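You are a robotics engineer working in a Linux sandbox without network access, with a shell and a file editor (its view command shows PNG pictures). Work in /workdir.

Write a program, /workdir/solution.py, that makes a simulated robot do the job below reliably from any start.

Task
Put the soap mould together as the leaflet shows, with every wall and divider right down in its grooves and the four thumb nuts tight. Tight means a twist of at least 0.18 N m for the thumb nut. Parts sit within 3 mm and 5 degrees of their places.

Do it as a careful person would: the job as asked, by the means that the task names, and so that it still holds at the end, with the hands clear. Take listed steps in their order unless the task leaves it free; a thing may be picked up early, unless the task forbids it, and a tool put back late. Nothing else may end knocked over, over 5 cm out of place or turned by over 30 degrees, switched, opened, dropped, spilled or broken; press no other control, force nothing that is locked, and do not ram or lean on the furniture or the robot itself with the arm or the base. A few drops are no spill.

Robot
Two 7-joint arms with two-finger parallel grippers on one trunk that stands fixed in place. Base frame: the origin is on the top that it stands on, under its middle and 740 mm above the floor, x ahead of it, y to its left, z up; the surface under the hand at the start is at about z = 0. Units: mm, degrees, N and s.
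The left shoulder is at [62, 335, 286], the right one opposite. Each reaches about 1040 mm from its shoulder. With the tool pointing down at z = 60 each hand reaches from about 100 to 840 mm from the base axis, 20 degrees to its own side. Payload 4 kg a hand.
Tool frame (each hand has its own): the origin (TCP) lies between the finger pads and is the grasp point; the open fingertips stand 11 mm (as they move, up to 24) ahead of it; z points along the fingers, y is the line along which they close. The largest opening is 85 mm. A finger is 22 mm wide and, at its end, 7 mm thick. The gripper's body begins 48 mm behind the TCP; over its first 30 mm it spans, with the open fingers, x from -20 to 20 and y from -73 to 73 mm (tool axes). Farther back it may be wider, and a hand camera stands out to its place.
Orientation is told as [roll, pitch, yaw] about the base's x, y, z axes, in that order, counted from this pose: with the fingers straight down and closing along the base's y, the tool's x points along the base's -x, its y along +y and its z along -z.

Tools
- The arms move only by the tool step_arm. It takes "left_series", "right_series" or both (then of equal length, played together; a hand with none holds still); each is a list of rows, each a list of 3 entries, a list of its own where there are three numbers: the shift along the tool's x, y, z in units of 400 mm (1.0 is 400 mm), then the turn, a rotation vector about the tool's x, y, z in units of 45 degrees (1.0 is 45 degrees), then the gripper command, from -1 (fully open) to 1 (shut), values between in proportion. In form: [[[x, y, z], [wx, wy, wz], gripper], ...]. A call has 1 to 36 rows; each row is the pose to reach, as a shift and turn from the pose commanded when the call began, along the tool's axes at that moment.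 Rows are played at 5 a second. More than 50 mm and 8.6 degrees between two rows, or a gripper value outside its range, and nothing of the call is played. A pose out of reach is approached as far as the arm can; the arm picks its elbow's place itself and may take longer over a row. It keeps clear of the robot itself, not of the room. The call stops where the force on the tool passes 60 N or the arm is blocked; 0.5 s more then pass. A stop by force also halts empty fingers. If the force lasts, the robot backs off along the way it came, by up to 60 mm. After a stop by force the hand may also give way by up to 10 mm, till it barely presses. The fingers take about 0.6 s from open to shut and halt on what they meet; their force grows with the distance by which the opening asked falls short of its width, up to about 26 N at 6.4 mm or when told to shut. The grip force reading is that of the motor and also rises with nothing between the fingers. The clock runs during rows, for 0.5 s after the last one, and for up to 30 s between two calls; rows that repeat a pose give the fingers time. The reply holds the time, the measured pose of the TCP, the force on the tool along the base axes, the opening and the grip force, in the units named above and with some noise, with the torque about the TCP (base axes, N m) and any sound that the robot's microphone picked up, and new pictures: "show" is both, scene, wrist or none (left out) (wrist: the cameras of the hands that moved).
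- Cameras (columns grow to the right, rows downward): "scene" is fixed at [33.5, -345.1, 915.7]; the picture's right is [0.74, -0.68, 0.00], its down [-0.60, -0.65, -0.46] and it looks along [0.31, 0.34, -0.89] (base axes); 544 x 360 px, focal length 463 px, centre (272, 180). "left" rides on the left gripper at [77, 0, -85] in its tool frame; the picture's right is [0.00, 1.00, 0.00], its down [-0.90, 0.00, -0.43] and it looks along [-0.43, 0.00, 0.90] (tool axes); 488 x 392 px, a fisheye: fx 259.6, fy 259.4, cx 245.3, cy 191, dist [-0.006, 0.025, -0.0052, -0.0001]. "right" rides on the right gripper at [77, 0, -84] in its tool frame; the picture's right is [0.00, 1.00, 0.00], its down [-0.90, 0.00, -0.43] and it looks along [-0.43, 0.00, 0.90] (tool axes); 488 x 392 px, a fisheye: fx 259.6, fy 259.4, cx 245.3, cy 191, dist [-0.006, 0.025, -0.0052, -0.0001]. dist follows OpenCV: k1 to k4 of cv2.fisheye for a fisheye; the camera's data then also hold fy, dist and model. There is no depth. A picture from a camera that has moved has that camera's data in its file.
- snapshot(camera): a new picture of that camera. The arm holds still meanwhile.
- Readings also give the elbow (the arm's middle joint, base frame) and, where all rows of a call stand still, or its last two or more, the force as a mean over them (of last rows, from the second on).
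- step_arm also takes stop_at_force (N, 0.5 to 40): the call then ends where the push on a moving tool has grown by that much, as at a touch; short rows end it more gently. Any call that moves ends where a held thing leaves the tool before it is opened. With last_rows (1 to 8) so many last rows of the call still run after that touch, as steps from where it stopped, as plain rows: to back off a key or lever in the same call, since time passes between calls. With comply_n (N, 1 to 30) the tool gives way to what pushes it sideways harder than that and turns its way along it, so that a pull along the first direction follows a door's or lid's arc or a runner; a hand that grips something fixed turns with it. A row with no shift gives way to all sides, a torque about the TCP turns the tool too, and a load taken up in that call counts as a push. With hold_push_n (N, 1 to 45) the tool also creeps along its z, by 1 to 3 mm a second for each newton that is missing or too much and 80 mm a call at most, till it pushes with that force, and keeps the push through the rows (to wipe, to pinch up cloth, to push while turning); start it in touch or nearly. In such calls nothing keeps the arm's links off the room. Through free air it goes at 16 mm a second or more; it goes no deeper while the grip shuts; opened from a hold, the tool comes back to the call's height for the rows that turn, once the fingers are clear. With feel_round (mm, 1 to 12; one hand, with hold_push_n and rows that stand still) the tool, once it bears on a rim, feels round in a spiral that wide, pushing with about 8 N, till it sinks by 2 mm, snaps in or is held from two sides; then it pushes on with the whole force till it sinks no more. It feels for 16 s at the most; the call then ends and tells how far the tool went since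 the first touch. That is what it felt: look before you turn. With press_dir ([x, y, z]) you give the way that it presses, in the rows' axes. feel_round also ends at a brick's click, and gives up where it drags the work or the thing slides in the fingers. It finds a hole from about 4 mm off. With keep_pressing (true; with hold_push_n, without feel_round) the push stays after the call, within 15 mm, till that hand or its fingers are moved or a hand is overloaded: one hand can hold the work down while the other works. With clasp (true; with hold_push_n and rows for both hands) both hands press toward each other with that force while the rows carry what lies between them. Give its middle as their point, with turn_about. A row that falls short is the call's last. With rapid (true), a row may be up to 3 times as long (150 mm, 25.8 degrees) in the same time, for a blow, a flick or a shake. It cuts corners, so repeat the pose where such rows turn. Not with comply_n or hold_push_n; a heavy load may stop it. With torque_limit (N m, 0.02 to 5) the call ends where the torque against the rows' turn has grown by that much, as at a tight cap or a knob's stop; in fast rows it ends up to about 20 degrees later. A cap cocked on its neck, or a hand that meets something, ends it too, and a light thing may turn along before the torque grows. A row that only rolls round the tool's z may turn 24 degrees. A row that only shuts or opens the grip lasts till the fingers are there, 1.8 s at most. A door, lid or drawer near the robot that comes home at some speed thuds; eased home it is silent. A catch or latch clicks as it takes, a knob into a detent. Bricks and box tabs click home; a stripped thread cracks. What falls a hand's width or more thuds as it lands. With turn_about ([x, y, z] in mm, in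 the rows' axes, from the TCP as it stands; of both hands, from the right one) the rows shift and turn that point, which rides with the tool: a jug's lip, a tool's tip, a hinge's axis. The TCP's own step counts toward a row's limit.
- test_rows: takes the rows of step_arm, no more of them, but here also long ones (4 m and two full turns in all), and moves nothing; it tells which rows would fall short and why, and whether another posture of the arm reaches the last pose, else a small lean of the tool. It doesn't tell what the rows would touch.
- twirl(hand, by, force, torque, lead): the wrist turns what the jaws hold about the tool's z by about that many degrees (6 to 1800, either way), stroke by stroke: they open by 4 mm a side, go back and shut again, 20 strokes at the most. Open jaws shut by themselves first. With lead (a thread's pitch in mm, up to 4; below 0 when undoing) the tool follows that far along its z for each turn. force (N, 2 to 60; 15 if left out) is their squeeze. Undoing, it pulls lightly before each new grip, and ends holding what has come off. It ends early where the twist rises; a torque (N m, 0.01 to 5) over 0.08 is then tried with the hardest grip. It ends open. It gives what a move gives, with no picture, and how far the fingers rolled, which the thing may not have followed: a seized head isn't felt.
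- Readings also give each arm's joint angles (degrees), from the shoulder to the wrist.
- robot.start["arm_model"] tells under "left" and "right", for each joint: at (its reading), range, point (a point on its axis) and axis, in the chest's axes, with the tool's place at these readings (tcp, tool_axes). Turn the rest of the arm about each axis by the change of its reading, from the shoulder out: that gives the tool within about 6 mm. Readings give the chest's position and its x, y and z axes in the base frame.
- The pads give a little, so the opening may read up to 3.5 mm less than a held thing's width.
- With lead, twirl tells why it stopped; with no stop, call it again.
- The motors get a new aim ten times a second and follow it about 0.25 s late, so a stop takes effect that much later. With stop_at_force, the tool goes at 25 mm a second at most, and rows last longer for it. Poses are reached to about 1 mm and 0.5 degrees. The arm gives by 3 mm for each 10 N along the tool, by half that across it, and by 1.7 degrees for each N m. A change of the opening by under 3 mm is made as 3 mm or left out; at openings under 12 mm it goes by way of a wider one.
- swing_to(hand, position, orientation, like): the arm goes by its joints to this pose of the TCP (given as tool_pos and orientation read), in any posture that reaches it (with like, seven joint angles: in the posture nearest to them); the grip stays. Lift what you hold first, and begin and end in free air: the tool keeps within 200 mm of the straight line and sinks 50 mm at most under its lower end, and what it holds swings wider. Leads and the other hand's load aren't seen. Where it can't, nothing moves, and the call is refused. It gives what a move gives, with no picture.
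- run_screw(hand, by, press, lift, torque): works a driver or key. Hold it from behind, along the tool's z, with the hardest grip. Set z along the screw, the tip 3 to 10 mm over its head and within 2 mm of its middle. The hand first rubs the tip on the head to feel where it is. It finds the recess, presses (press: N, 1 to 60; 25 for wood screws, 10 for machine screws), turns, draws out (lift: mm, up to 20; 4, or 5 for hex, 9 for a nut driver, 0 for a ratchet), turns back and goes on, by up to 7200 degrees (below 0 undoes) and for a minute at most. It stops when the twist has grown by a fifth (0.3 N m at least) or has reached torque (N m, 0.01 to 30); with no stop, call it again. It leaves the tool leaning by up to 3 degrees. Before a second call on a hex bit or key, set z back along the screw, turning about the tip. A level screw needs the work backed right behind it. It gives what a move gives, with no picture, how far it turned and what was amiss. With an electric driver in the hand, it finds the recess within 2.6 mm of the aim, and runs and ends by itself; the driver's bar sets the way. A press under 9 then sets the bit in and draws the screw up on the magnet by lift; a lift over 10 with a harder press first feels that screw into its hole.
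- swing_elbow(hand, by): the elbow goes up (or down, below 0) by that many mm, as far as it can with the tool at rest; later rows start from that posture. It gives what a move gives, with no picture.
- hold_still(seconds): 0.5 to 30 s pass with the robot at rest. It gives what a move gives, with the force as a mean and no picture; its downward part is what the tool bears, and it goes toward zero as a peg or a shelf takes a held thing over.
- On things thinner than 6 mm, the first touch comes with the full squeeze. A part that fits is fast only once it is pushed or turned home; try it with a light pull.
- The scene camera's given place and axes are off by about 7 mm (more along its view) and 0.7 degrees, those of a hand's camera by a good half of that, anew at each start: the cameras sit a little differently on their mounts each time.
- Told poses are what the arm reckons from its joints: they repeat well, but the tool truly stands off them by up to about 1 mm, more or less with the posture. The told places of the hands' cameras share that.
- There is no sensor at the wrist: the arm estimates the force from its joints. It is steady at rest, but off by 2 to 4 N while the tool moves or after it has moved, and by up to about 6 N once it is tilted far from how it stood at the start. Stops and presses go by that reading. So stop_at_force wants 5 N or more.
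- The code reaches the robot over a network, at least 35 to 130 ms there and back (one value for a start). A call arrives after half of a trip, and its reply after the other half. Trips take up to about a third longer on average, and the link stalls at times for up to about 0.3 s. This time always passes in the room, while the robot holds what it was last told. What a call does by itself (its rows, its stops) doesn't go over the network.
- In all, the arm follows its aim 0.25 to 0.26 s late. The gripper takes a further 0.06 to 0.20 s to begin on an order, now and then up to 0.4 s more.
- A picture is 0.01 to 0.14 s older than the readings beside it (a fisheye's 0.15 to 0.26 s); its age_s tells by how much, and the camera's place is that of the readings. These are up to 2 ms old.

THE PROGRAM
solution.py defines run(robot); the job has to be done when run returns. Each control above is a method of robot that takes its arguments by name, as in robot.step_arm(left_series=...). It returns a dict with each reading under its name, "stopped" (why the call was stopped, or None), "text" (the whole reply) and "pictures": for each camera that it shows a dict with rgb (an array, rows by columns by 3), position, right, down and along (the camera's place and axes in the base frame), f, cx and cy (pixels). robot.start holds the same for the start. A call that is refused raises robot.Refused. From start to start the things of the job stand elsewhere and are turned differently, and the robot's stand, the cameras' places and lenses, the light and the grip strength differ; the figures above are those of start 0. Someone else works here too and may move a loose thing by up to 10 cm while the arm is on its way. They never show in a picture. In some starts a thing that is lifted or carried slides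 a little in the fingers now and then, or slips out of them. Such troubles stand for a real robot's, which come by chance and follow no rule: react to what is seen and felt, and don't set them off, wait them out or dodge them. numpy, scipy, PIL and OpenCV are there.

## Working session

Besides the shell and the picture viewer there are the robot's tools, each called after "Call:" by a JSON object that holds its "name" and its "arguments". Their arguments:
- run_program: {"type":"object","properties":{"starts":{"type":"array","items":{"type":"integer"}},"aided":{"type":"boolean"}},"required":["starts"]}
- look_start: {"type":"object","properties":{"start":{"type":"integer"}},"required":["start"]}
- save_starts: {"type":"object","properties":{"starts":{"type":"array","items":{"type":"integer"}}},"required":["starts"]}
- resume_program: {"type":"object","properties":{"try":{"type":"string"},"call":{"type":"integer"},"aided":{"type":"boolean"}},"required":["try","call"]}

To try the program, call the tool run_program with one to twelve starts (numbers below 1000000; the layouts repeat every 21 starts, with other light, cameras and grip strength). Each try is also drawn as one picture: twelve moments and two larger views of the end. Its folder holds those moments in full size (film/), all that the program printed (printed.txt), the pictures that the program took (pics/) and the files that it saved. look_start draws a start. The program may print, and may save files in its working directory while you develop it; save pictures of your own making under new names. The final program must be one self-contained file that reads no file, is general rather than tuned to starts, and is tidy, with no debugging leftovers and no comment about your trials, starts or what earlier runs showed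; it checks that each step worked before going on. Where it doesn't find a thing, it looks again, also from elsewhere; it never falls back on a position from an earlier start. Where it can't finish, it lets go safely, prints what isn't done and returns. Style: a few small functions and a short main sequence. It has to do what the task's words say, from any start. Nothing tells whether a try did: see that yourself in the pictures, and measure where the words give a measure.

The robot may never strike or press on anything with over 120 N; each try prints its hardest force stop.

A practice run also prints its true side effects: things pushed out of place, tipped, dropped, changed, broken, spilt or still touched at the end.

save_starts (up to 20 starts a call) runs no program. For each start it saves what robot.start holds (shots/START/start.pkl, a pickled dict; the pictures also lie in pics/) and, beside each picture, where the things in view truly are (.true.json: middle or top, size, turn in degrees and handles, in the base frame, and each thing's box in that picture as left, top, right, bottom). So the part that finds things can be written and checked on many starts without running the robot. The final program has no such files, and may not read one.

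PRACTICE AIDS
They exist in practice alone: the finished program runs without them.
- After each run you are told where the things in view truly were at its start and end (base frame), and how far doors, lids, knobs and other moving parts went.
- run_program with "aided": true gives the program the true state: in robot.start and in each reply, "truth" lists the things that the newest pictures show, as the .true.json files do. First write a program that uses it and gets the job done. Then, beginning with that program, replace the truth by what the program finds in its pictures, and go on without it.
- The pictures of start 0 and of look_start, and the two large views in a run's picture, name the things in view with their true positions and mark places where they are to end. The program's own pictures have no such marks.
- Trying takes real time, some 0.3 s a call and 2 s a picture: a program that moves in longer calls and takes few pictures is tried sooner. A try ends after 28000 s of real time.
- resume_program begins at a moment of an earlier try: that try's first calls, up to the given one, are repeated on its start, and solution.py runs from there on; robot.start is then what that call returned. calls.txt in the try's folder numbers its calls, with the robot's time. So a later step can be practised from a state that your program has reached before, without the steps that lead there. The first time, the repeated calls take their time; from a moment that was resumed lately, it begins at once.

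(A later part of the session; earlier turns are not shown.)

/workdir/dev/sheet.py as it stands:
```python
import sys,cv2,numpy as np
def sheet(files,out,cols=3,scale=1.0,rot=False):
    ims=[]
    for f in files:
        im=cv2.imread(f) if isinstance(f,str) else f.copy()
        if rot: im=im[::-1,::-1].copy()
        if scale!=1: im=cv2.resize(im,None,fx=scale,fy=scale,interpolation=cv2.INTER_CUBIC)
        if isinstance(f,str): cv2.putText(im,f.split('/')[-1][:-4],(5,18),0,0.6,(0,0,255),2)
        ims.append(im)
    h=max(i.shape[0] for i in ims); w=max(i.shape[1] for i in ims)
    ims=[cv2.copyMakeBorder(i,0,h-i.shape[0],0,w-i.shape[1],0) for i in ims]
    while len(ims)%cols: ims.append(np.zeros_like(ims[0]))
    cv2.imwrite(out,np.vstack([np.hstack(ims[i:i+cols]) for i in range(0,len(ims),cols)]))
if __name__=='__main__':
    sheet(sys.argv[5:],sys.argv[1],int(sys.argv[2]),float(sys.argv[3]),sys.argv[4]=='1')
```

Call:
{"name": "run_program", "arguments": {"starts": [1,16,2,6,7,12,17,34,55,36], "aided": true}}

```text
start 1: the program ran to its end; ended at 198 s after 194 calls; force stops 0; side effects: none; picture: runs/008_start1/film.png
truly, at the start (base frame, mm): mould base middle [410.0, 140.0, 53.0], turned -90.0 degrees; long wall middle [380.0, 370.0, 34.0], turned 0.0 degrees; end wall middle [302.0, -150.0, 34.0], turned -180.0 degrees; clamp bar middle [360.0, -258.0, 25.0], turned -90.0 degrees; long wall middle [380.0, 316.0, 34.0], turned 0.0 degrees; end wall middle [458.0, -150.0, 34.0], turned 0.0 degrees; clamp bar middle [360.0, -312.0, 25.0], turned -90.0 degrees; long divider middle [380.0, 425.0, 30.0], turned 0.0 degrees; short divider middle [306.0, -205.0, 30.0], turned 0.0 degrees; short divider middle [454.0, -205.0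, 30.0], turned 0.0 degrees; short divider middle [350.0, 480.0, 30.0], turned 0.0 degrees; thumb nut middle [255.0, 245.0, 17.0], turned -90.0 degrees; thumb nut middle [265.0, 188.0, 17.0], turned 88.0 degrees; thumb nut middle [255.0, 115.0, 17.0], turned -90.0 degrees; thumb nut middle [255.0, 50.0, 17.0], turned -90.0 degrees; mould leaflet middle [643.0, 125.0, 133.0], turned -90.0 degrees
truly, at the end (base frame, mm): mould base middle [410.0, 140.0, 53.0], turned -90.0 degrees; long wall middle [380.0, 370.0, 34.0], turned 0.0 degrees; end wall middle [302.0, -150.0, 34.0], turned -180.0 degrees; clamp bar middle [360.0, -258.0, 25.0], turned -90.0 degrees; long wall middle [380.0, 316.0, 34.0], turned 0.0 degrees; end wall middle [458.0, -150.0, 34.0], turned 0.0 degrees; clamp bar middle [360.0, -312.0, 25.0], turned -90.0 degrees; long divider middle [380.0, 425.0, 30.0], turned 0.0 degrees; short divider middle [306.0, -205.0, 30.0], turned 0.0 degrees; short divider middle [454.0, -205.0, 30.0], turned 0.0 degrees; short divider middle [350.0, 480.0, 30.0], turned 0.0 degrees; thumb nut middle [255.0, 245.0, 17.0], turned -90.0 degrees; thumb nut middle [265.0, 188.0, 17.0], turned 88.0 degrees; thumb nut middle [255.0, 115.0, 17.0], turned -90.0 degrees; thumb nut middle [255.0, 50.0, 17.0], turned -90.0 degrees; mould board middle [380.0, 95.0, 11.0], turned -90.0 degrees
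.2 -0.1 -0.1]
{'stopped': None, 'text': 'every row is in reach', 'every row is in reach': '', 'pictures': {}}
{'stopped': None, 'text': 'left hand would fall short: row 1 (row 1: joint 6, 7 at its end (1 is at the shoulder); short by 1.0 mm and 21.0 degrees; another posture of the arm reaches the last pose)', 'left hand would fall short': 'row 1 (row 1: joint 6, 7 at its end (1 is at the shoulder); short by 1.0 mm and 21.0 degrees; another posture of the arm reaches the last pose)', 'pictures': {}}
{'stopped': None, 'text': 'left hand would fall short: row 1 (row 1: the arm would meet the other arm; short by 273.0 mm and 0.0 degrees; no clear posture reaches the last pose from here)', 'left hand would fall short': 'row 1 (row 1: the arm would meet the other arm; short by 273.0 mm and 0.0 degrees; no clear posture reaches the last pose from here)', 'pictures': {}}
real 360.7323544025421

start 16: the program crashed; ended at 25 s after 22 calls; force stops 0; side effects: none; picture: runs/008_start16/film.png
truly, at the start (base frame, mm): mould base middle [410.0, 140.0, 53.0], turned -90.0 degrees; long wall middle [380.0, 370.0, 34.0], turned 0.0 degrees; end wall middle [302.0, -150.0, 34.0], turned 180.0 degrees; clamp bar middle [360.0, -258.0, 25.0], turned -90.0 degrees; long wall middle [380.0, 316.0, 34.0], turned 0.0 degrees; end wall middle [458.0, -150.0, 34.0], turned 0.0 degrees; clamp bar middle [360.0, -312.0, 25.0], turned -90.0 degrees; long divider middle [380.0, 425.0, 30.0], turned 0.0 degrees; short divider middle [306.0, -205.0, 30.0], turned 0.0 degrees; short divider middle [454.0, -205.0, 30.0], turned 0.0 degrees; short divider middle [350.0, 480.0, 30.0], turned 0.0 degrees; thumb nut middle [255.0, 245.0, 17.0], turned -90.0 degrees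; thumb nut middle [255.0, 180.0, 17.0], turned -90.0 degrees; thumb nut middle [248.0, 99.0, 17.0], turned 56.0 degrees; thumb nut middle [255.0, 50.0, 17.0], turned -90.0 degrees; mould leaflet middle [647.0, 100.0, 133.0], turned -90.0 degrees
truly, at the end (base frame, mm): mould base middle [410.0, 140.0, 53.0], turned -90.0 degrees; long wall middle [380.0, 370.0, 34.0], turned 0.0 degrees; end wall middle [302.0, -150.0, 34.0], turned 180.0 degrees; clamp bar middle [360.0, -258.0, 25.0], turned -90.0 degrees; long wall middle [380.0, 316.0, 34.0], turned 0.0 degrees; end wall middle [458.0, -150.0, 34.0], turned 0.0 degrees; clamp bar middle [360.0, -312.0, 25.0], turned -90.0 degrees; long divider middle [380.0, 425.0, 30.0], turned 0.0 degrees; short divider middle [306.0, -205.0, 30.0], turned 0.0 degrees; short divider middle [454.0, -205.0, 30.0], turned 0.0 degrees; short divider middle [350.0, 480.0, 30.0], turned 0.0 degrees; thumb nut middle [255.0, 245.0, 17.0], turned -90.0 degrees; thumb nut middle [255.0, 180.0, 17.0], turned -90.0 degrees; thumb nut middle [248.0, 99.0, 17.0], turned 56.0 degrees; thumb nut middle [255.0, 50.0, 17.0], turned -90.0 degrees; mould board middle [380.0, 95.0, 11.0], turned -90.0 degrees
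                                                                                                                                                                                                                                                                                                                                                                                                                                                                                                                                                                                                                                                                                                                                                                                                                                                                                                                                                                                                                                                                                                                                                                                                                                                                                                                                         
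Traceback (most recent call last):
  File "solution.py", line 418, in run
    try: {1:expA,16:expB}.get(n,expC)(robot)
         ~~~~~~~~~~~~~~~~~~~~~~~~~~~~^^^^^^^
  File "solution.py", line 363, in expB
    h.move(shifted(G,(0,0,30))); look(h,'hover nut'); h.move(G,8,stop_at_force=10); h.settle(G); print(state(h)); h.open_to(0); print(state(h))
                                                                                    ~~~~~~~~^^^
  File "solution.py", line 254, in settle
    self.play([d, d])
    ~~~~~~~~~^^^^^^^^
  File "solution.py", line 239, in play
    return self.read(self.robot.step_arm(**{self.side + "_series": rows}, **options))
                     ~~~~~~~~~~~~~~~~~~~^^^^^^^^^^^^^^^^^^^^^^^^^^^^^^^^^^^^^^^^^^^^
Refused: row 1 steps farther than a row can; nothing moved

start 2: the program ran to its end; ended at 353 s after 318 calls; force stops 0; side effects: none; picture: runs/008_start2/film.png
truly, at the start (base frame, mm): mould base middle [410.0, 140.0, 53.0], turned -90.0 degrees; long wall middle [383.0, 357.0, 34.0], turned -177.0 degrees; end wall middle [302.0, -150.0, 34.0], turned 180.0 degrees; clamp bar middle [360.0, -258.0, 25.0], turned -90.0 degrees; long wall middle [380.0, 316.0, 34.0], turned 0.0 degrees; end wall middle [458.0, -150.0, 34.0], turned 0.0 degrees; clamp bar middle [360.0, -312.0, 25.0], turned -90.0 degrees; long divider middle [380.0, 425.0, 30.0], turned 0.0 degrees; short divider middle [306.0, -205.0, 30.0], turned 0.0 degrees; short divider middle [454.0, -205.0, 30.0], turned 0.0 degrees; short divider middle [350.0, 480.0, 30.0], turned 0.0 degrees; thumb nut middle [255.0, 245.0, 17.0], turned -90.0 degrees; thumb nut middle [255.0, 180.0, 17.0], turned -90.0 degrees; thumb nut middle [255.0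, 115.0, 17.0], turned -90.0 degrees; thumb nut middle [255.0, 50.0, 17.0], turned -90.0 degrees; mould leaflet middle [651.0, 76.0, 133.0], turned -90.0 degrees
truly, at the end (base frame, mm): mould base middle [410.0, 140.0, 53.0], turned -90.0 degrees; long wall middle [383.0, 357.0, 34.0], turned -177.0 degrees; end wall middle [302.0, -150.0, 34.0], turned -180.0 degrees; clamp bar middle [360.0, -259.0, 25.0], turned -90.0 degrees; long wall middle [380.0, 315.0, 34.0], turned 0.0 degrees; end wall middle [458.0, -151.0, 34.0], turned 0.0 degrees; clamp bar middle [360.0, -313.0, 25.0], turned -90.0 degrees; long divider middle [381.0, 424.0, 30.0], turned 0.0 degrees; short divider middle [306.0, -205.0, 30.0], turned 0.0 degrees; short divider middle [454.0, -204.0, 30.0], turned 0.0 degrees; short divider middle [350.0, 481.0, 30.0], turned 0.0 degrees; thumb nut middle [255.0, 245.0, 17.0], turned -90.0 degrees; thumb nut middle [255.0, 180.0, 17.0], turned -90.0 degrees; thumb nut middle [264.0, 144.0, 17.0], turned -95.0 degrees; thumb nut middle [255.0, 50.0, 17.0], turned -90.0 degrees; blue t-shirt middle [161.0, 672.0, 37.0], its own corners (two of the hem, then the upper outer ends) [[143.0, 630.0, 8.0], [148.0, 696.0, 7.0], [143.0, 763.0, 7.0], [204.0, 617.0, 7.0]], the middle of its top edge [171.0, 711.0, 42.0], 20% lying open
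long wall t=20 
long wall t=44 
long divider t=70 
short divider t=96 
thumb nut t=128  [up20 t+1.1 d=[ -1.  -0. -20.   0.] w=0.0 []] [top t+2.6 d=[  0.   0. -43.   0.] w=0.0 []] LOST [([255.0, 245.0, 17.0], -90.0, 0), ([255.0, 180.0, 17.0], -90.0, 0), ([255.0, 115.0, 17.0], -90.0, 0), ([255.0, 50.0, 17.0], -90.0, 0)]
thumb nut t=137 
MOVED2 thumb nut [255. 115.  17. -90.] [264. 144.  17. -95.] 155.5
thumb nut t=165 
end wall t=207 
clamp bar t=231 
end wall t=256 
clamp bar t=282 
short divider t=308 
short divider t=334 
real 983.4659323692322

start 6: the program ran to its end; ended at 411 s after 345 calls; force stops 0; side effects: none; picture: runs/008_start6/film.png
truly, at the start (base frame, mm): mould base middle [401.0, 146.0, 53.0], turned 92.0 degrees; long wall middle [380.0, 370.0, 34.0], turned 0.0 degrees; end wall middle [302.0, -150.0, 34.0], turned 180.0 degrees; clamp bar middle [360.0, -258.0, 25.0], turned -90.0 degrees; long wall middle [380.0, 316.0, 34.0], turned 0.0 degrees; end wall middle [458.0, -150.0, 34.0], turned 0.0 degrees; clamp bar middle [360.0, -312.0, 25.0], turned -90.0 degrees; long divider middle [380.0, 425.0, 30.0], turned 0.0 degrees; short divider middle [306.0, -205.0, 30.0], turned 0.0 degrees; short divider middle [454.0, -205.0, 30.0], turned 0.0 degrees; short divider middle [350.0, 480.0, 30.0], turned 0.0 degrees; thumb nut middle [235.0, 238.0, 17.0], turned 12.0 degrees; thumb nut middle [255.0, 180.0, 17.0], turned -90.0 degrees; thumb nut middle [233.0, 131.0, 17.0], turned 163.0 degrees; thumb nut middle [255.0, 50.0, 17.0], turned -90.0 degrees; mould leaflet middle [645.0, 95.0, 133.0], turned -90.0 degrees
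truly, at the end (base frame, mm): mould base middle [401.0, 146.0, 53.0], turned 92.0 degrees; long wall middle [380.0, 370.0, 34.0], turned 0.0 degrees; end wall middle [302.0, -149.0, 34.0], turned 180.0 degrees; clamp bar middle [360.0, -258.0, 25.0], turned -90.0 degrees; long wall middle [381.0, 315.0, 34.0], turned 0.0 degrees; end wall middle [458.0, -149.0, 34.0], turned 0.0 degrees; clamp bar middle [361.0, -312.0, 25.0], turned -90.0 degrees; long divider middle [380.0, 425.0, 30.0], turned 0.0 degrees; short divider middle [306.0, -205.0, 30.0], turned 0.0 degrees; short divider middle [454.0, -204.0, 30.0], turned 0.0 degrees; short divider middle [349.0, 480.0, 30.0], turned 0.0 degrees; thumb nut middle [235.0, 238.0, 17.0], turned 12.0 degrees; thumb nut middle [254.0, 180.0, 17.0], turned -90.0 degrees; thumb nut middle [232.0, 131.0, 17.0], turned 156.0 degrees; thumb nut middle [255.0, 49.0, 17.0], turned -90.0 degrees; blue t-shirt middle [161.0, 672.0, 37.0], its own corners (two of the hem, then the upper outer ends) [[143.0, 630.0, 8.0], [148.0, 696.0, 7.0], [143.0, 763.0, 7.0], [204.0, 617.0, 7.0]], the middle of its top edge [171.0, 711.0, 42.0], 20% lying open
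long wall t=23 
long wall t=50 
long divider t=75 
short divider t=102 
thumb nut t=131  [up20 t+1.2 d=[ -1.  -0. -20.   0.] w=0.0 []] [far t+5.8 d=[-179.   34.  -20.    0.] w=0.0 []] [back t+8.6 d=[ -0.   0. -18.   0.] w=0.0 []]
thumb nut t=154 
thumb nut t=180 
thumb nut t=207  [up20 t+2.0 d=[ 0. -1.  0.  2.] w=28.0 []]
end wall t=254 
clamp bar t=279 
end wall t=309 
clamp bar t=335 
short divider t=363 
short divider t=390 
real 1033.9169299602509

start 7: the program ran to its end; ended at 388 s after 333 calls; force stops 0; side effects: none; picture: runs/008_start7/film.png
truly, at the start (base frame, mm): mould base middle [403.0, 141.0, 53.0], turned -90.0 degrees; long wall middle [372.0, 371.0, 34.0], turned 0.0 degrees; end wall middle [297.0, -149.0, 34.0], turned -180.0 degrees; clamp bar middle [356.0, -257.0, 25.0], turned -90.0 degrees; long wall middle [372.0, 317.0, 34.0], turned 0.0 degrees; end wall middle [453.0, -148.0, 34.0], turned 0.0 degrees; clamp bar middle [356.0, -311.0, 25.0], turned -90.0 degrees; long divider middle [372.0, 426.0, 30.0], turned 0.0 degrees; short divider middle [302.0, -204.0, 30.0], turned 0.0 degrees; short divider middle [450.0, -203.0, 30.0], turned 0.0 degrees; short divider middle [341.0, 481.0, 30.0], turned 0.0 degrees; thumb nut middle [226.0, 245.0, 17.0], turned 124.0 degrees; thumb nut middle [248.0, 180.0, 17.0], turned -90.0 degrees; thumb nut middle [231.0, 111.0, 17.0], turned -177.0 degrees; thumb nut middle [249.0, 50.0, 17.0], turned -90.0 degrees; mould leaflet middle [645.0, 82.0, 133.0], turned -89.0 degrees
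truly, at the end (base frame, mm): mould base middle [421.0, 41.0, 53.0], turned -89.0 degrees; long wall middle [372.0, 370.0, 34.0], turned 0.0 degrees; end wall middle [298.0, -148.0, 34.0], turned 180.0 degrees; clamp bar middle [355.0, -263.0, 25.0], turned -94.0 degrees; long wall middle [373.0, 300.0, 16.0], turned 1.0 degrees; end wall middle [453.0, -148.0, 34.0], turned 0.0 degrees; clamp bar middle [356.0, -314.0, 25.0], turned -89.0 degrees; long divider middle [372.0, 426.0, 30.0], turned 0.0 degrees; short divider middle [304.0, -204.0, 30.0], turned 0.0 degrees; short divider middle [451.0, -205.0, 30.0], turned 0.0 degrees; short divider middle [342.0, 481.0, 30.0], turned 0.0 degrees; thumb nut middle [226.0, 245.0, 17.0], turned 124.0 degrees; thumb nut middle [248.0, 180.0, 17.0], turned -90.0 degrees; thumb nut middle [231.0, 111.0, 17.0], turned -177.0 degrees; thumb nut middle [249.0, 49.0, 17.0], turned -79.0 degrees; blue t-shirt middle [161.0, 672.0, 37.0], its own corners (two of the hem, then the upper outer ends) [[143.0, 630.0, 8.0], [148.0, 696.0, 7.0], [143.0, 763.0, 7.0], [204.0, 617.0, 7.0]], the middle of its top edge [171.0, 711.0, 42.0], 20% lying open
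6.3 d=[ -1.   5. -22.  15.] w=14.8 []] [wait t+7.3 d=[ -1.   7. -22.  19.] w=15.2 []] [back t+8.9 d=[ -0.   6. -22.  17.] w=14.8 []]
long divider t=72 
short divider t=100 
thumb nut t=129  [up20 t+1.2 d=[ -0.   0. -21.   0.] w=0.0 []] [top t+3.0 d=[ 0.  0. -7.  0.] w=0.0 []] [far t+6.3 d=[-189.   39.   -5.    0.] w=0.0 []] [wait t+7.3 d=[-191.   40.   -7.    0.] w=0.0 []] [back t+9.6 d=[-1. -0. -6.  0.] w=0.0 []] [low t+11.2 d=[  0.   0. -20.   0.] w=0.0 []]
thumb nut t=154  [up20 t+1.2 d=[ 0. -1.  1.  2.] w=28.0 []]
thumb nut t=178 
thumb nut t=203 
end wall t=247 
clamp bar t=274  [top t+3.4 d=[  -1.   -6. -117.    0.] w=0.0 []] LOST [([355.0, -263.0, 25.0], -94.0, 0), ([356.0, -313.0, 25.0], -89.0, 0)]
end wall t=286 
clamp bar t=313 
short divider t=342  [top t+3.3 d=[ 0.  0. -2.  3.] w=4.0 []] [back t+10.5 d=[ 0.  0. -5.  7.] w=4.0 []]
short divider t=369 
real 1060.0077424049377

start 12: the program ran to its end; ended at 361 s after 334 calls; force stops 0; side effects: none; picture: runs/008_start12/film.png
truly, at the start (base frame, mm): mould base middle [410.0, 138.0, 53.0], turned -90.0 degrees; long wall middle [379.0, 368.0, 34.0], turned 0.0 degrees; end wall middle [303.0, -152.0, 34.0], turned -180.0 degrees; clamp bar middle [361.0, -260.0, 25.0], turned -90.0 degrees; long wall middle [379.0, 314.0, 34.0], turned 0.0 degrees; end wall middle [459.0, -152.0, 34.0], turned 0.0 degrees; clamp bar middle [361.0, -314.0, 25.0], turned -90.0 degrees; long divider middle [379.0, 423.0, 30.0], turned 0.0 degrees; short divider middle [307.0, -207.0, 30.0], turned 0.0 degrees; short divider middle [455.0, -207.0, 30.0], turned 0.0 degrees; short divider middle [349.0, 478.0, 30.0], turned 0.0 degrees; thumb nut middle [255.0, 243.0, 17.0], turned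 -90.0 degrees; thumb nut middle [255.0, 178.0, 17.0], turned -90.0 degrees; thumb nut middle [238.0, 136.0, 17.0], turned -96.0 degrees; thumb nut middle [249.0, 55.0, 17.0], turned -80.0 degrees; mould board middle [380.0, 93.0, 11.0], turned -90.0 degrees
truly, at the end (base frame, mm): mould base middle [410.0, 138.0, 53.0], turned -90.0 degrees; long wall middle [379.0, 368.0, 34.0], turned 0.0 degrees; end wall middle [303.0, -151.0, 34.0], turned -180.0 degrees; clamp bar middle [362.0, -260.0, 25.0], turned -90.0 degrees; long wall middle [380.0, 314.0, 34.0], turned 0.0 degrees; end wall middle [459.0, -152.0, 34.0], turned 0.0 degrees; clamp bar middle [362.0, -313.0, 25.0], turned -90.0 degrees; long divider middle [379.0, 423.0, 30.0], turned 0.0 degrees; short divider middle [308.0, -207.0, 30.0], turned 0.0 degrees; short divider middle [456.0, -206.0, 30.0], turned 0.0 degrees; short divider middle [349.0, 479.0, 30.0], turned 0.0 degrees; thumb nut middle [255.0, 243.0, 17.0], turned -90.0 degrees; thumb nut middle [255.0, 179.0, 17.0], turned -89.0 degrees; thumb nut middle [237.0, 137.0, 17.0], turned -96.0 degrees; thumb nut middle [249.0, 54.0, 17.0], turned -80.0 degrees; blue t-shirt middle [161.0, 672.0, 37.0], its own corners (two of the hem, then the upper outer ends) [[143.0, 630.0, 8.0], [148.0, 696.0, 7.0], [143.0, 763.0, 7.0], [204.0, 617.0, 7.0]], the middle of its top edge [171.0, 711.0, 42.0], 20% lying open
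long wall t=20 
long wall t=46 
long divider t=69 
short divider t=93 
thumb nut t=122  [up20 t+1.1 d=[ -0.   1. -20.   0.] w=0.0 []] [top t+2.6 d=[ -0.  -1. -51.   0.] w=0.0 []] LOST [([255.0, 243.0, 17.0], -90.0, 0), ([255.0, 178.0, 17.0], -90.0, 0), ([238.0, 136.0, 17.0], -96.0, 0), ([249.0, 55.0, 17.0], -80.0, 0)]
thumb nut t=132 
thumb nut t=154 
thumb nut t=176 
end wall t=217 
clamp bar t=241 
end wall t=268 
clamp bar t=291 
short divider t=317 
short divider t=343 
real 951.2584462165833

start 17: the program ran to its end; ended at 396 s after 334 calls; force stops 0; side effects: none; picture: runs/008_start17/film.png
truly, at the start (base frame, mm): mould base middle [410.0, 140.0, 53.0], turned -90.0 degrees; long wall middle [380.0, 370.0, 34.0], turned 0.0 degrees; end wall middle [302.0, -150.0, 34.0], turned 180.0 degrees; clamp bar middle [360.0, -258.0, 25.0], turned -90.0 degrees; long wall middle [380.0, 316.0, 34.0], turned 0.0 degrees; end wall middle [458.0, -150.0, 34.0], turned 0.0 degrees; clamp bar middle [360.0, -312.0, 25.0], turned -90.0 degrees; long divider middle [380.0, 425.0, 30.0], turned 0.0 degrees; short divider middle [306.0, -205.0, 30.0], turned 0.0 degrees; short divider middle [454.0, -205.0, 30.0], turned 0.0 degrees; short divider middle [350.0, 480.0, 30.0], turned 0.0 degrees; thumb nut middle [270.0, 264.0, 17.0], turned -81.0 degrees; thumb nut middle [240.0, 183.0, 17.0], turned 137.0 degrees; thumb nut middle [255.0, 115.0, 17.0], turned -90.0 degrees; thumb nut middle [259.0, 73.0, 17.0], turned -3.0 degrees; mould board middle [380.0, 95.0, 11.0], turned -90.0 degrees
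truly, at the end (base frame, mm): mould base middle [410.0, 140.0, 53.0], turned -90.0 degrees; long wall middle [380.0, 371.0, 34.0], turned 0.0 degrees; end wall middle [302.0, -150.0, 34.0], turned -180.0 degrees; clamp bar middle [360.0, -258.0, 25.0], turned -90.0 degrees; long wall middle [381.0, 317.0, 34.0], turned 0.0 degrees; end wall middle [458.0, -150.0, 34.0], turned 0.0 degrees; clamp bar middle [360.0, -312.0, 25.0], turned -90.0 degrees; long divider middle [379.0, 425.0, 30.0], turned 0.0 degrees; short divider middle [306.0, -205.0, 30.0], turned 1.0 degrees; short divider middle [454.0, -205.0, 30.0], turned 0.0 degrees; short divider middle [351.0, 481.0, 30.0], turned 0.0 degrees; thumb nut middle [270.0, 264.0, 17.0], turned -81.0 degrees; thumb nut middle [240.0, 183.0, 17.0], turned 137.0 degrees; thumb nut middle [256.0, 124.0, 17.0], turned -98.0 degrees; thumb nut middle [259.0, 68.0, 17.0], turned -4.0 degrees; blue t-shirt middle [161.0, 672.0, 37.0], its own corners (two of the hem, then the upper outer ends) [[143.0, 630.0, 8.0], [148.0, 696.0, 7.0], [143.0, 763.0, 7.0], [204.0, 617.0, 7.0]], the middle of its top edge [171.0, 711.0, 42.0], 20% lying open
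long wall t=22 
long wall t=47 
long divider t=74 
short divider t=102 
thumb nut t=133  [up20 t+1.2 d=[  1.  -0. -20.   0.] w=0.0 []] [top t+3.3 d=[   0.    0. -109.    0.] w=0.0 []] LOST [([270.0, 264.0, 17.0], -81.0, 0), ([240.0, 183.0, 17.0], 137.0, 0), ([255.0, 115.0, 17.0], -90.0, 0), ([259.0, 73.0, 17.0], -3.0, 0)]
thumb nut t=144 
thumb nut t=169 
MOVED thumb nut [259.  73.  17.  -3.] [259.  69.  17.  -4.] 189.7
thumb nut t=194 
end wall t=239 
clamp bar t=264 
end wall t=292 
clamp bar t=320 
short divider t=348 
short divider t=376 
real 1022.3362309932709

start 34: the program ran to its end; ended at 363 s after 335 calls; force stops 0; side effects: none; picture: runs/008_start34/film.png
truly, at the start (base frame, mm): mould base middle [410.0, 140.0, 53.0], turned -90.0 degrees; long wall middle [380.0, 370.0, 34.0], turned 0.0 degrees; end wall middle [302.0, -150.0, 34.0], turned -180.0 degrees; clamp bar middle [360.0, -258.0, 25.0], turned -90.0 degrees; long wall middle [380.0, 316.0, 34.0], turned 0.0 degrees; end wall middle [458.0, -150.0, 34.0], turned 0.0 degrees; clamp bar middle [360.0, -312.0, 25.0], turned -90.0 degrees; long divider middle [380.0, 425.0, 30.0], turned 0.0 degrees; short divider middle [306.0, -205.0, 30.0], turned 0.0 degrees; short divider middle [454.0, -205.0, 30.0], turned 0.0 degrees; short divider middle [350.0, 480.0, 30.0], turned 0.0 degrees; thumb nut middle [238.0, 230.0, 17.0], turned -107.0 degrees; thumb nut middle [255.0, 180.0, 17.0], turned -90.0 degrees; thumb nut middle [255.0, 115.0, 17.0], turned -90.0 degrees; thumb nut middle [255.0, 50.0, 17.0], turned -90.0 degrees; mould board middle [380.0, 95.0, 11.0], turned -90.0 degrees
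truly, at the end (base frame, mm): mould base middle [410.0, 140.0, 53.0], turned -90.0 degrees; long wall middle [380.0, 370.0, 34.0], turned 0.0 degrees; end wall middle [302.0, -148.0, 34.0], turned 180.0 degrees; clamp bar middle [360.0, -258.0, 25.0], turned -90.0 degrees; long wall middle [380.0, 317.0, 34.0], turned 0.0 degrees; end wall middle [458.0, -150.0, 34.0], turned 0.0 degrees; clamp bar middle [360.0, -312.0, 25.0], turned -90.0 degrees; long divider middle [380.0, 425.0, 30.0], turned 0.0 degrees; short divider middle [306.0, -204.0, 30.0], turned 0.0 degrees; short divider middle [454.0, -204.0, 30.0], turned 0.0 degrees; short divider middle [350.0, 480.0, 30.0], turned 0.0 degrees; thumb nut middle [238.0, 230.0, 17.0], turned -107.0 degrees; thumb nut middle [256.0, 180.0, 17.0], turned -90.0 degrees; thumb nut middle [255.0, 116.0, 17.0], turned -90.0 degrees; thumb nut middle [255.0, 49.0, 17.0], turned -90.0 degrees; blue t-shirt middle [160.0, 672.0, 37.0], its own corners (two of the hem, then the upper outer ends) [[142.0, 630.0, 8.0], [147.0, 696.0, 7.0], [143.0, 763.0, 7.0], [204.0, 617.0, 7.0]], the middle of its top edge [171.0, 711.0, 42.0], 20% lying open
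long wall t=20 
long wall t=44 
long divider t=69 
short divider t=95 
thumb nut t=124  [up20 t+1.1 d=[  0.   0. -20.   0.] w=0.0 []] [top t+2.8 d=[ -0.  -0. -45.   0.] w=0.0 []] LOST [([238.0, 230.0, 17.0], -107.0, 0), ([255.0, 180.0, 17.0], -90.0, 0), ([255.0, 115.0, 17.0], -90.0, 0), ([255.0, 50.0, 17.0], -90.0, 0)]
thumb nut t=134 
thumb nut t=158 
thumb nut t=181 
end wall t=222 
clamp bar t=244 
end wall t=271 
clamp bar t=294 
short divider t=320 
short divider t=344 
real 1003.2202520370483

start 55: the program ran to its end; ended at 376 s after 346 calls; force stops 0; side effects: none; picture: runs/008_start55/film.png
truly, at the start (base frame, mm): mould base middle [410.0, 140.0, 53.0], turned -90.0 degrees; long wall middle [380.0, 370.0, 34.0], turned 0.0 degrees; end wall middle [302.0, -150.0, 34.0], turned -180.0 degrees; clamp bar middle [360.0, -258.0, 25.0], turned -90.0 degrees; long wall middle [380.0, 316.0, 34.0], turned 0.0 degrees; end wall middle [458.0, -150.0, 34.0], turned 0.0 degrees; clamp bar middle [360.0, -312.0, 25.0], turned -90.0 degrees; long divider middle [380.0, 425.0, 30.0], turned 0.0 degrees; short divider middle [306.0, -205.0, 30.0], turned 0.0 degrees; short divider middle [454.0, -205.0, 30.0], turned 0.0 degrees; short divider middle [350.0, 480.0, 30.0], turned 0.0 degrees; thumb nut middle [238.0, 230.0, 17.0], turned -107.0 degrees; thumb nut middle [255.0, 180.0, 17.0], turned -90.0 degrees; thumb nut middle [255.0, 115.0, 17.0], turned -90.0 degrees; thumb nut middle [255.0, 50.0, 17.0], turned -90.0 degrees; mould leaflet middle [645.0, 95.0, 133.0], turned -90.0 degrees
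truly, at the end (base frame, mm): mould base middle [410.0, 140.0, 53.0], turned -90.0 degrees; long wall middle [380.0, 369.0, 34.0], turned 0.0 degrees; end wall middle [302.0, -149.0, 34.0], turned 180.0 degrees; clamp bar middle [360.0, -257.0, 25.0], turned -90.0 degrees; long wall middle [380.0, 316.0, 34.0], turned 0.0 degrees; end wall middle [458.0, -150.0, 34.0], turned 0.0 degrees; clamp bar middle [360.0, -312.0, 25.0], turned -90.0 degrees; long divider middle [381.0, 426.0, 30.0], turned 0.0 degrees; short divider middle [305.0, -204.0, 30.0], turned 0.0 degrees; short divider middle [455.0, -205.0, 30.0], turned 0.0 degrees; short divider middle [351.0, 479.0, 30.0], turned 0.0 degrees; thumb nut middle [238.0, 230.0, 17.0], turned -107.0 degrees; thumb nut middle [255.0, 180.0, 17.0], turned -99.0 degrees; thumb nut middle [255.0, 114.0, 17.0], turned -90.0 degrees; thumb nut middle [255.0, 49.0, 17.0], turned -90.0 degrees; blue t-shirt middle [160.0, 672.0, 37.0], its own corners (two of the hem, then the upper outer ends) [[142.0, 630.0, 8.0], [147.0, 696.0, 7.0], [143.0, 763.0, 7.0], [204.0, 617.0, 7.0]], the middle of its top edge [171.0, 711.0, 42.0], 20% lying open
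long wall t=21 
long wall t=46 
long divider t=71 
short divider t=98 
thumb nut t=123  [up20 t+1.2 d=[ -0.  -0. -20.   0.] w=0.0 []] [top t+2.8 d=[  0.   0. -30.   0.] w=0.0 []] [far t+7.0 d=[-186.  -25.  -30.    0.] w=0.0 []] [back t+10.5 d=[ -0.  -0. -30.   0.] w=0.0 []] [low t+12.1 d=[  0.   0. -20.   0.] w=0.0 []]
thumb nut t=150 
thumb nut t=171 
thumb nut t=194  [top t+3.1 d=[-0. -0. -0.  2.] w=28.1 []]
end wall t=235  [top t+3.0 d=[ 0. -0. -3.  0.] w=12.2 []]
clamp bar t=258 
end wall t=283 
clamp bar t=308 
short divider t=333 
short divider t=357 
real 977.3146364688873

start 36: the program ran to its end; ended at 367 s after 325 calls; force stops 0; side effects: none; picture: runs/008_start36/film.png
truly, at the start (base frame, mm): mould base middle [410.0, 140.0, 53.0], turned -90.0 degrees; long wall middle [380.0, 370.0, 34.0], turned 0.0 degrees; end wall middle [302.0, -150.0, 34.0], turned 180.0 degrees; clamp bar middle [360.0, -258.0, 25.0], turned -90.0 degrees; long wall middle [380.0, 316.0, 34.0], turned 0.0 degrees; end wall middle [458.0, -150.0, 34.0], turned 0.0 degrees; clamp bar middle [360.0, -312.0, 25.0], turned -90.0 degrees; long divider middle [380.0, 425.0, 30.0], turned 0.0 degrees; short divider middle [306.0, -205.0, 30.0], turned 0.0 degrees; short divider middle [454.0, -205.0, 30.0], turned 0.0 degrees; short divider middle [350.0, 480.0, 30.0], turned 0.0 degrees; thumb nut middle [255.0, 245.0, 17.0], turned -90.0 degrees; thumb nut middle [255.0, 180.0, 17.0], turned -90.0 degrees; thumb nut middle [266.0, 113.0, 17.0], turned -70.0 degrees; thumb nut middle [255.0, 50.0, 17.0], turned -90.0 degrees; mould leaflet middle [645.0, 95.0, 133.0], turned -90.0 degrees
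truly, at the end (base frame, mm): mould base middle [410.0, 140.0, 53.0], turned -90.0 degrees; long wall middle [381.0, 371.0, 34.0], turned 0.0 degrees; end wall middle [319.0, -107.0, 34.0], turned -180.0 degrees; clamp bar middle [360.0, -257.0, 25.0], turned -90.0 degrees; long wall middle [381.0, 318.0, 34.0], turned 0.0 degrees; end wall middle [458.0, -150.0, 34.0], turned 0.0 degrees; clamp bar middle [360.0, -312.0, 25.0], turned -90.0 degrees; long divider middle [380.0, 425.0, 30.0], turned 0.0 degrees; short divider middle [306.0, -204.0, 30.0], turned 0.0 degrees; short divider middle [455.0, -204.0, 30.0], turned 0.0 degrees; short divider middle [350.0, 481.0, 30.0], turned 0.0 degrees; thumb nut middle [255.0, 245.0, 17.0], turned -90.0 degrees; thumb nut middle [255.0, 183.0, 17.0], turned -97.0 degrees; thumb nut middle [265.0, 114.0, 17.0], turned -67.0 degrees; thumb nut middle [256.0, 52.0, 17.0], turned -97.0 degrees; blue t-shirt middle [161.0, 672.0, 37.0], its own corners (two of the hem, then the upper outer ends) [[143.0, 630.0, 8.0], [148.0, 696.0, 7.0], [143.0, 763.0, 7.0], [204.0, 617.0, 7.0]], the middle of its top edge [171.0, 711.0, 42.0], 20% lying open
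t=46  [low t+11.3 d=[ 0.  1. -7.  0.] w=14.0 []]
long divider t=72 
short divider t=98  [wait t+8.6 d=[ 2.  0. -0.  0.] w=3.9 []] [low t+12.8 d=[-0.  0.  0.  1.] w=3.9 []]
thumb nut t=129  [up20 t+1.1 d=[ -1.  -0. -20.   0.] w=0.0 []] [top t+2.7 d=[  0.   0. -44.   0.] w=0.0 []] LOST [([255.0, 245.0, 17.0], -90.0, 0), ([255.0, 180.0, 17.0], -90.0, 0), ([266.0, 113.0, 17.0], -70.0, 0), ([255.0, 50.0, 17.0], -90.0, 0)]
thumb nut t=138  [up20 t+1.2 d=[ 1.  2. -0.  0.] w=28.1 []]
thumb nut t=162  [up20 t+1.2 d=[-1.  2.  1.  2.] w=26.1 []]
thumb nut t=184  [far t+5.5 d=[-1.  2.  0.  0.] w=27.7 []]
end wall t=227  [far t+5.0 d=[ -24.  -66. -106.    0.] w=0.0 []] LOST [([319.0, -107.0, 34.0], -180.0, 0), ([458.0, -150.0, 34.0], 0.0, 0)]
clamp bar t=240 
end wall t=266 
clamp bar t=292  [back t+10.8 d=[-1.  1. -3.  0.] w=24.2 []]
short divider t=319 
short divider t=345 
real 956.8097937107086
```

```bash
cd /workdir/runs; for s in 2 6 7 12 17 34 55 36; do echo "== $s"; grep -E "\[|MOVED|real|Error" 008_start$s/printed.txt | cut -c1-420; done
```

```text
== 2
thumb nut t=128  [up20 t+1.1 d=[ -1.  -0. -20.   0.] w=0.0 []] [top t+2.6 d=[  0.   0. -43.   0.] w=0.0 []] LOST [([255.0, 245.0, 17.0], -90.0, 0), ([255.0, 180.0, 17.0], -90.0, 0), ([255.0, 115.0, 17.0], -90.0, 0), ([255.0, 50.0, 17.0], -90.0, 0)]
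MOVED2 thumb nut [255. 115.  17. -90.] [264. 144.  17. -95.] 155.5
real 983.4659323692322
== 6
thumb nut t=131  [up20 t+1.2 d=[ -1.  -0. -20.   0.] w=0.0 []] [far t+5.8 d=[-179.   34.  -20.    0.] w=0.0 []] [back t+8.6 d=[ -0.   0. -18.   0.] w=0.0 []]
thumb nut t=207  [up20 t+2.0 d=[ 0. -1.  0.  2.] w=28.0 []]
real 1033.9169299602509
== 7
long wall t=48  [up20 t+1.4 d=[ -0.   0. -21.   0.] w=14.0 []] [far t+6.3 d=[ -1.   5. -22.  15.] w=14.8 []] [wait t+7.3 d=[ -1.   7. -22.  19.] w=15.2 []] [back t+8.9 d=[ -0.   6. -22.  17.] w=14.8 []]
thumb nut t=129  [up20 t+1.2 d=[ -0.   0. -21.   0.] w=0.0 []] [top t+3.0 d=[ 0.  0. -7.  0.] w=0.0 []] [far t+6.3 d=[-189.   39.   -5.    0.] w=0.0 []] [wait t+7.3 d=[-191.   40.   -7.    0.] w=0.0 []] [back t+9.6 d=[-1. -0. -6.  0.] w=0.0 []] [low t+11.2 d=[  0.   0. -20.   0.] w=0.0 []]
thumb nut t=154  [up20 t+1.2 d=[ 0. -1.  1.  2.] w=28.0 []]
clamp bar t=274  [top t+3.4 d=[  -1.   -6. -117.    0.] w=0.0 []] LOST [([355.0, -263.0, 25.0], -94.0, 0), ([356.0, -313.0, 25.0], -89.0, 0)]
short divider t=342  [top t+3.3 d=[ 0.  0. -2.  3.] w=4.0 []] [back t+10.5 d=[ 0.  0. -5.  7.] w=4.0 []]
real 1060.0077424049377
== 12
thumb nut t=122  [up20 t+1.1 d=[ -0.   1. -20.   0.] w=0.0 []] [top t+2.6 d=[ -0.  -1. -51.   0.] w=0.0 []] LOST [([255.0, 243.0, 17.0], -90.0, 0), ([255.0, 178.0, 17.0], -90.0, 0), ([238.0, 136.0, 17.0], -96.0, 0), ([249.0, 55.0, 17.0], -80.0, 0)]
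real 951.2584462165833
== 17
thumb nut t=133  [up20 t+1.2 d=[  1.  -0. -20.   0.] w=0.0 []] [top t+3.3 d=[   0.    0. -109.    0.] w=0.0 []] LOST [([270.0, 264.0, 17.0], -81.0, 0), ([240.0, 183.0, 17.0], 137.0, 0), ([255.0, 115.0, 17.0], -90.0, 0), ([259.0, 73.0, 17.0], -3.0, 0)]
MOVED thumb nut [259.  73.  17.  -3.] [259.  69.  17.  -4.] 189.7
real 1022.3362309932709
== 34
thumb nut t=124  [up20 t+1.1 d=[  0.   0. -20.   0.] w=0.0 []] [top t+2.8 d=[ -0.  -0. -45.   0.] w=0.0 []] LOST [([238.0, 230.0, 17.0], -107.0, 0), ([255.0, 180.0, 17.0], -90.0, 0), ([255.0, 115.0, 17.0], -90.0, 0), ([255.0, 50.0, 17.0], -90.0, 0)]
real 1003.2202520370483
== 55
thumb nut t=123  [up20 t+1.2 d=[ -0.  -0. -20.   0.] w=0.0 []] [top t+2.8 d=[  0.   0. -30.   0.] w=0.0 []] [far t+7.0 d=[-186.  -25.  -30.    0.] w=0.0 []] [back t+10.5 d=[ -0.  -0. -30.   0.] w=0.0 []] [low t+12.1 d=[  0.   0. -20.   0.] w=0.0 []]
thumb nut t=194  [top t+3.1 d=[-0. -0. -0.  2.] w=28.1 []]
end wall t=235  [top t+3.0 d=[ 0. -0. -3.  0.] w=12.2 []]
real 977.3146364688873
== 36
long wall t=20  [far t+5.7 d=[ 2.  1. -5.  0.] w=14.0 []]
long wall t=46  [low t+11.3 d=[ 0.  1. -7.  0.] w=14.0 []]
short divider t=98  [wait t+8.6 d=[ 2.  0. -0.  0.] w=3.9 []] [low t+12.8 d=[-0.  0.  0.  1.] w=3.9 []]
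thumb nut t=129  [up20 t+1.1 d=[ -1.  -0. -20.   0.] w=0.0 []] [top t+2.7 d=[  0.   0. -44.   0.] w=0.0 []] LOST [([255.0, 245.0, 17.0], -90.0, 0), ([255.0, 180.0, 17.0], -90.0, 0), ([266.0, 113.0, 17.0], -70.0, 0), ([255.0, 50.0, 17.0], -90.0, 0)]
thumb nut t=138  [up20 t+1.2 d=[ 1.  2. -0.  0.] w=28.1 []]
thumb nut t=162  [up20 t+1.2 d=[-1.  2.  1.  2.] w=26.1 []]
thumb nut t=184  [far t+5.5 d=[-1.  2.  0.  0.] w=27.7 []]
end wall t=227  [far t+5.0 d=[ -24.  -66. -106.    0.] w=0.0 []] LOST [([319.0, -107.0, 34.0], -180.0, 0), ([458.0, -150.0, 34.0], 0.0, 0)]
clamp bar t=292  [back t+10.8 d=[-1.  1. -3.  0.] w=24.2 []]
real 956.8097937107086
```

```bash
cd /workdir; head -c 5200 runs/008_start1/printed.txt | tr -s ' ' | awk '{printf "%s; ", $0} END {print ""}' | sed 's/arrive/\narrive/g; s/steps/\nsteps/g' | cut -c1-700; python3 - <<'E'
import pickle,sys; sys.path.insert(0,'dev')
from sheet import *
log=pickle.load(open('runs/008_start1/log.pkl','rb'))
print([(i,l['tag'],l.get('opening')) for i,l in enumerate(log)])
sheet([log[i]['pic']['rgb'][...,::-1] for i in (11,12,13,14,15,3)],'v/t.png',3,1.0)
E
```

```text
arrive [ 0.43 0.14 -0.4 0.2 0.2 -0.1 ];  corr [ 0.43 0.04 0.9 0.1 -0. -0.1 ];  corr [-0.67 -0.16 -0.3 -0.4 -0.2 -0. ];  corr [ 0.43 0.04 0. 0.1 -0. 0. ];  corr [ 0.43 0.04 -0.2 0.1 -0. 0. ];  corr [ 0.43 0.04 -0.1 0.1 -0. 0. ];  null [ 0.43 0.04 -0.1 0.1 -0. 0. ];  hold [ 0.43 0.04 -0.1 0.1 -0. 0. ];  desc [-0.57 -0.06 -0.1 0.1 -0. 0. ];  desc [-0.57 0.54 0.6 0.1 0.1 -0. ];  desc [ 0.33 -0.36 0.2 -0.4 -0.1 -0. ];  desc [ 0.03 0.64 -0.4 0.1 -0. 0. ];  desc [0.43 0.04 0.3 0. 0. 0. ]; 
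arrive [ 0.46 -0.71 0.3 -0. 0.2 0.5 ];  corr [-0.04 0.39 0.1 -0.1 0.2 0. ];  corr [-0.14 0.39 0.1 0.1 -0.3 0. ];  corr [-0.04 -0.61 -0.2 -0.1 0.2 0. ];  corr [-0.04 -0.61 -0.2 -0.1 0.2 0. ];  corr [-0.34 0.19 -0.2 0.1 -0.3 0. ];  null [-0.34 0.09 -0.2 0.1 -0.3 0. ];  hold [-0.34 0.09 -0.2 0.1 -0.3 0. ];  desc [ 0.06 0.19 0.1 0.1 -0.3 0. ];  desc [ 0.16 0.09 0.3 -0.1 0.2 0. ];  desc [-0.04 0.19 -0.2 -0.1 0.2 0. ];  desc [ 0.06 0.39 -0.3 0.1 -0.3 0. ];  desc [-0.04 -0.31 0.5 -0.1 0.2 0. ]; 
arrive [-0.46 0.45 0.1 0.2 -0.1 -0.1 ];  desc [ 0.34 0.55 -0.6 0.2 -0.2 -0.1 ];  desc [ 0.24 -0.25 -0.3 0. 0.3 -0.1 ];  desc [ 0.44 -0.35 0.4 -0. 0.3 0.4 ];  desc [-0.76 0.75 -0.3 -0.3 -0.3 -0.1 ];  desc [ 0.34 0.15 0.4 0.2 -0.2 -0.1 ]; 
arrive [ 0.37 -0.5 -0.4 -0.1 0.3 -0.1 ];  desc [ 0.27 0. 0.5 0.1 -0.2 0.4 ];  desc [-0.03 -0.3 -0.5 0.1 -0.2 -0.1 ];  desc [-0.33 0.9 0.1 -0.1 0.2 -0.1 ];  desc [ 0.27 -0.8 0.5 -0.1 0.2 -0.1 ];  desc [-0.13 0. 0.2 -0. -0.3 -0.1 ]; 
steps 0 [0.1 0.1 0.1 1.1 1. 1. 1. 0.4 0.5 0.5]; 
steps 1 [ 0. 0.1 0.9 0.6 1.6 1.5 0.6 0.6 0.6 -0.4]; 
arrive [ 0.49 0.39 0.9 0.1 0.1 -0.1 ];  corr [-0.31 -0.11 -0.5 0.2 0.1 -0. ];  corr [ 0.69 0.19 -0.1 0.2 0.1 -0. ];  corr [-0.51 -0.21 -0.6 -0.4 0. -0. ];  corr [ 0.79 -0.11 0.4 0.1 0.2 -0.1 ];  corr [-0.81 0.89 1.1 0. -0.4 0.3 ];  null [-1.11 0.29 0.3 -0.1 -0.3 0.2 ];  hold [-1.11 0.29 0.3 -0.1 -0.3 0.2 ];  desc [-0.01 -0.21 0.2 -0.1 -0.3 0.2 ];  desc [ 0.19 0.59 -0.4 0.2 0.4 -0.3 ];  desc [-0.11 -0.21 0.4 -0.1 -0.3 0.3 ];  desc [ 0.39 0.09 -0.5 0.2 0.4 -0.2 ];  desc [-0.11 -0.21 0.8 -0.1 -0.2 0.2 ]; 
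arrive [ 0.48 0.65 -0.2 -0.2 -0. 0.1 ];  corr [ 0.48 -0.55 0.4 0.3 0.1 -0.4 ];  corr [-0.72 0.35 0.2 -0.2 -0.1 0.1 ];  corr [ 0.28 -0.25 0.1 -0.2 -0.1 0.1 ];  corr [-0.02 0.15 -0.1 0.3 0.1 0.1 ];  corr [-0.02 0.15 -0.2 0.3 0.1 0.1 ];  null [-0.02 0.15 -0.1 0.3 0.1 0.1 ];  hold [-0.02 0.15 -0.1 0.3 0.1 0.1 ];  desc [ 0.38 -0.05 -0.7 -0.2 -0.1 -0.4 ];  desc [-0.12 -0.25 0.8 -0.2 -0.1 0.1 ];  desc [-0.62 -0.65 -0.8 0.2 0.2 0.1 ];  desc [ 0.48 0.45 0.5 -0.2 -0. 0.1 ];  desc [-0.72 0.05 0.2 -0.2 -0. 0.1 ]; 
arrive [ 0.26 0.28 -0.6 -0.2 -0.1 0.1 ];  desc [-0.14 -0.12 0.1 0.2 0.1 0.1 ];  desc [-0.14 0.08 -0.2 -0.2 -0.1 0.1 ];  desc [-0.04 -0.12 0.7 -0.2 -0.1 0.1 ];  desc [-0.24 -0.32 -0.6 0.3 -0. -0.4 ];  desc [-0.14 -0.22 0. 0.3 0. 0.1 ]; 
arrive [ 0.15 0.27 0.2 0.5 -0.1 0.1 ];  desc [-0.85 -0.83 -0.3 0. -0.2 0.1 ];  desc [-0.15 0.37 -0.1 -0.2 0.3 -0.1 ];  desc [ 1.15 0.17 0.2 -0. -0.1 -0.1 ];  desc [-0.85 -0.63 -0.4 -0.1 0. -0.1 ];  desc [ 0.35 -0.13 0.1 -0.1 0. -0.1 ]; 
steps 0 [-0.1 0.9 0.7 0.8 0.8 0.8 0.8 0.8 -0.1 -0. ]; 
steps 1 [-0. 0. 0. 1.1 1. 1.1 1.1 -0.2 -0.1 -0.1]; {'stopped': None, 'text': 'every row is in reach', 'every row is in reach': '', 'pictures': {}}; {'stopped': None, 'text': 'left hand would fall short: row 1 (row 1: joint 6, 7 at its end (1 is at the shoulder); short by 1.0 mm and 21.0 degrees; another posture of the arm reaches the last pose)', 'left hand would fall short': 'row 1 (row 1: joint 6, 7 at its end (1 is at the shoulder); short by 1.0 mm and 21.0 degrees; another posture of the arm reaches the last pose)', 'pictures': {}}; {'stopped': None, 'text': 'left hand would fall short: row 1 (row 1: the arm would meet the other arm; short by 273.0 mm and 0.0 degrees; no clear posture re
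[(0, 'open 85', 85.3), (1, 'open 70', 70.5), (2, 'open 55', 55.1), (3, 'open 40', 40.5), (4, 'open 28', 28.4), (5, 'open 14', 14.3), (6, 'open 0', 0.0), (7, 'scene', 85.3), (8, 'scene', 39.7), (9, 'scene', 19.7), (10, 'scene', 0.0), (11, 'side', 85.3), (12, 'side', 85.3), (13, 'side', 85.3), (14, 'side', 85.3), (15, 'side', 85.3)]
```

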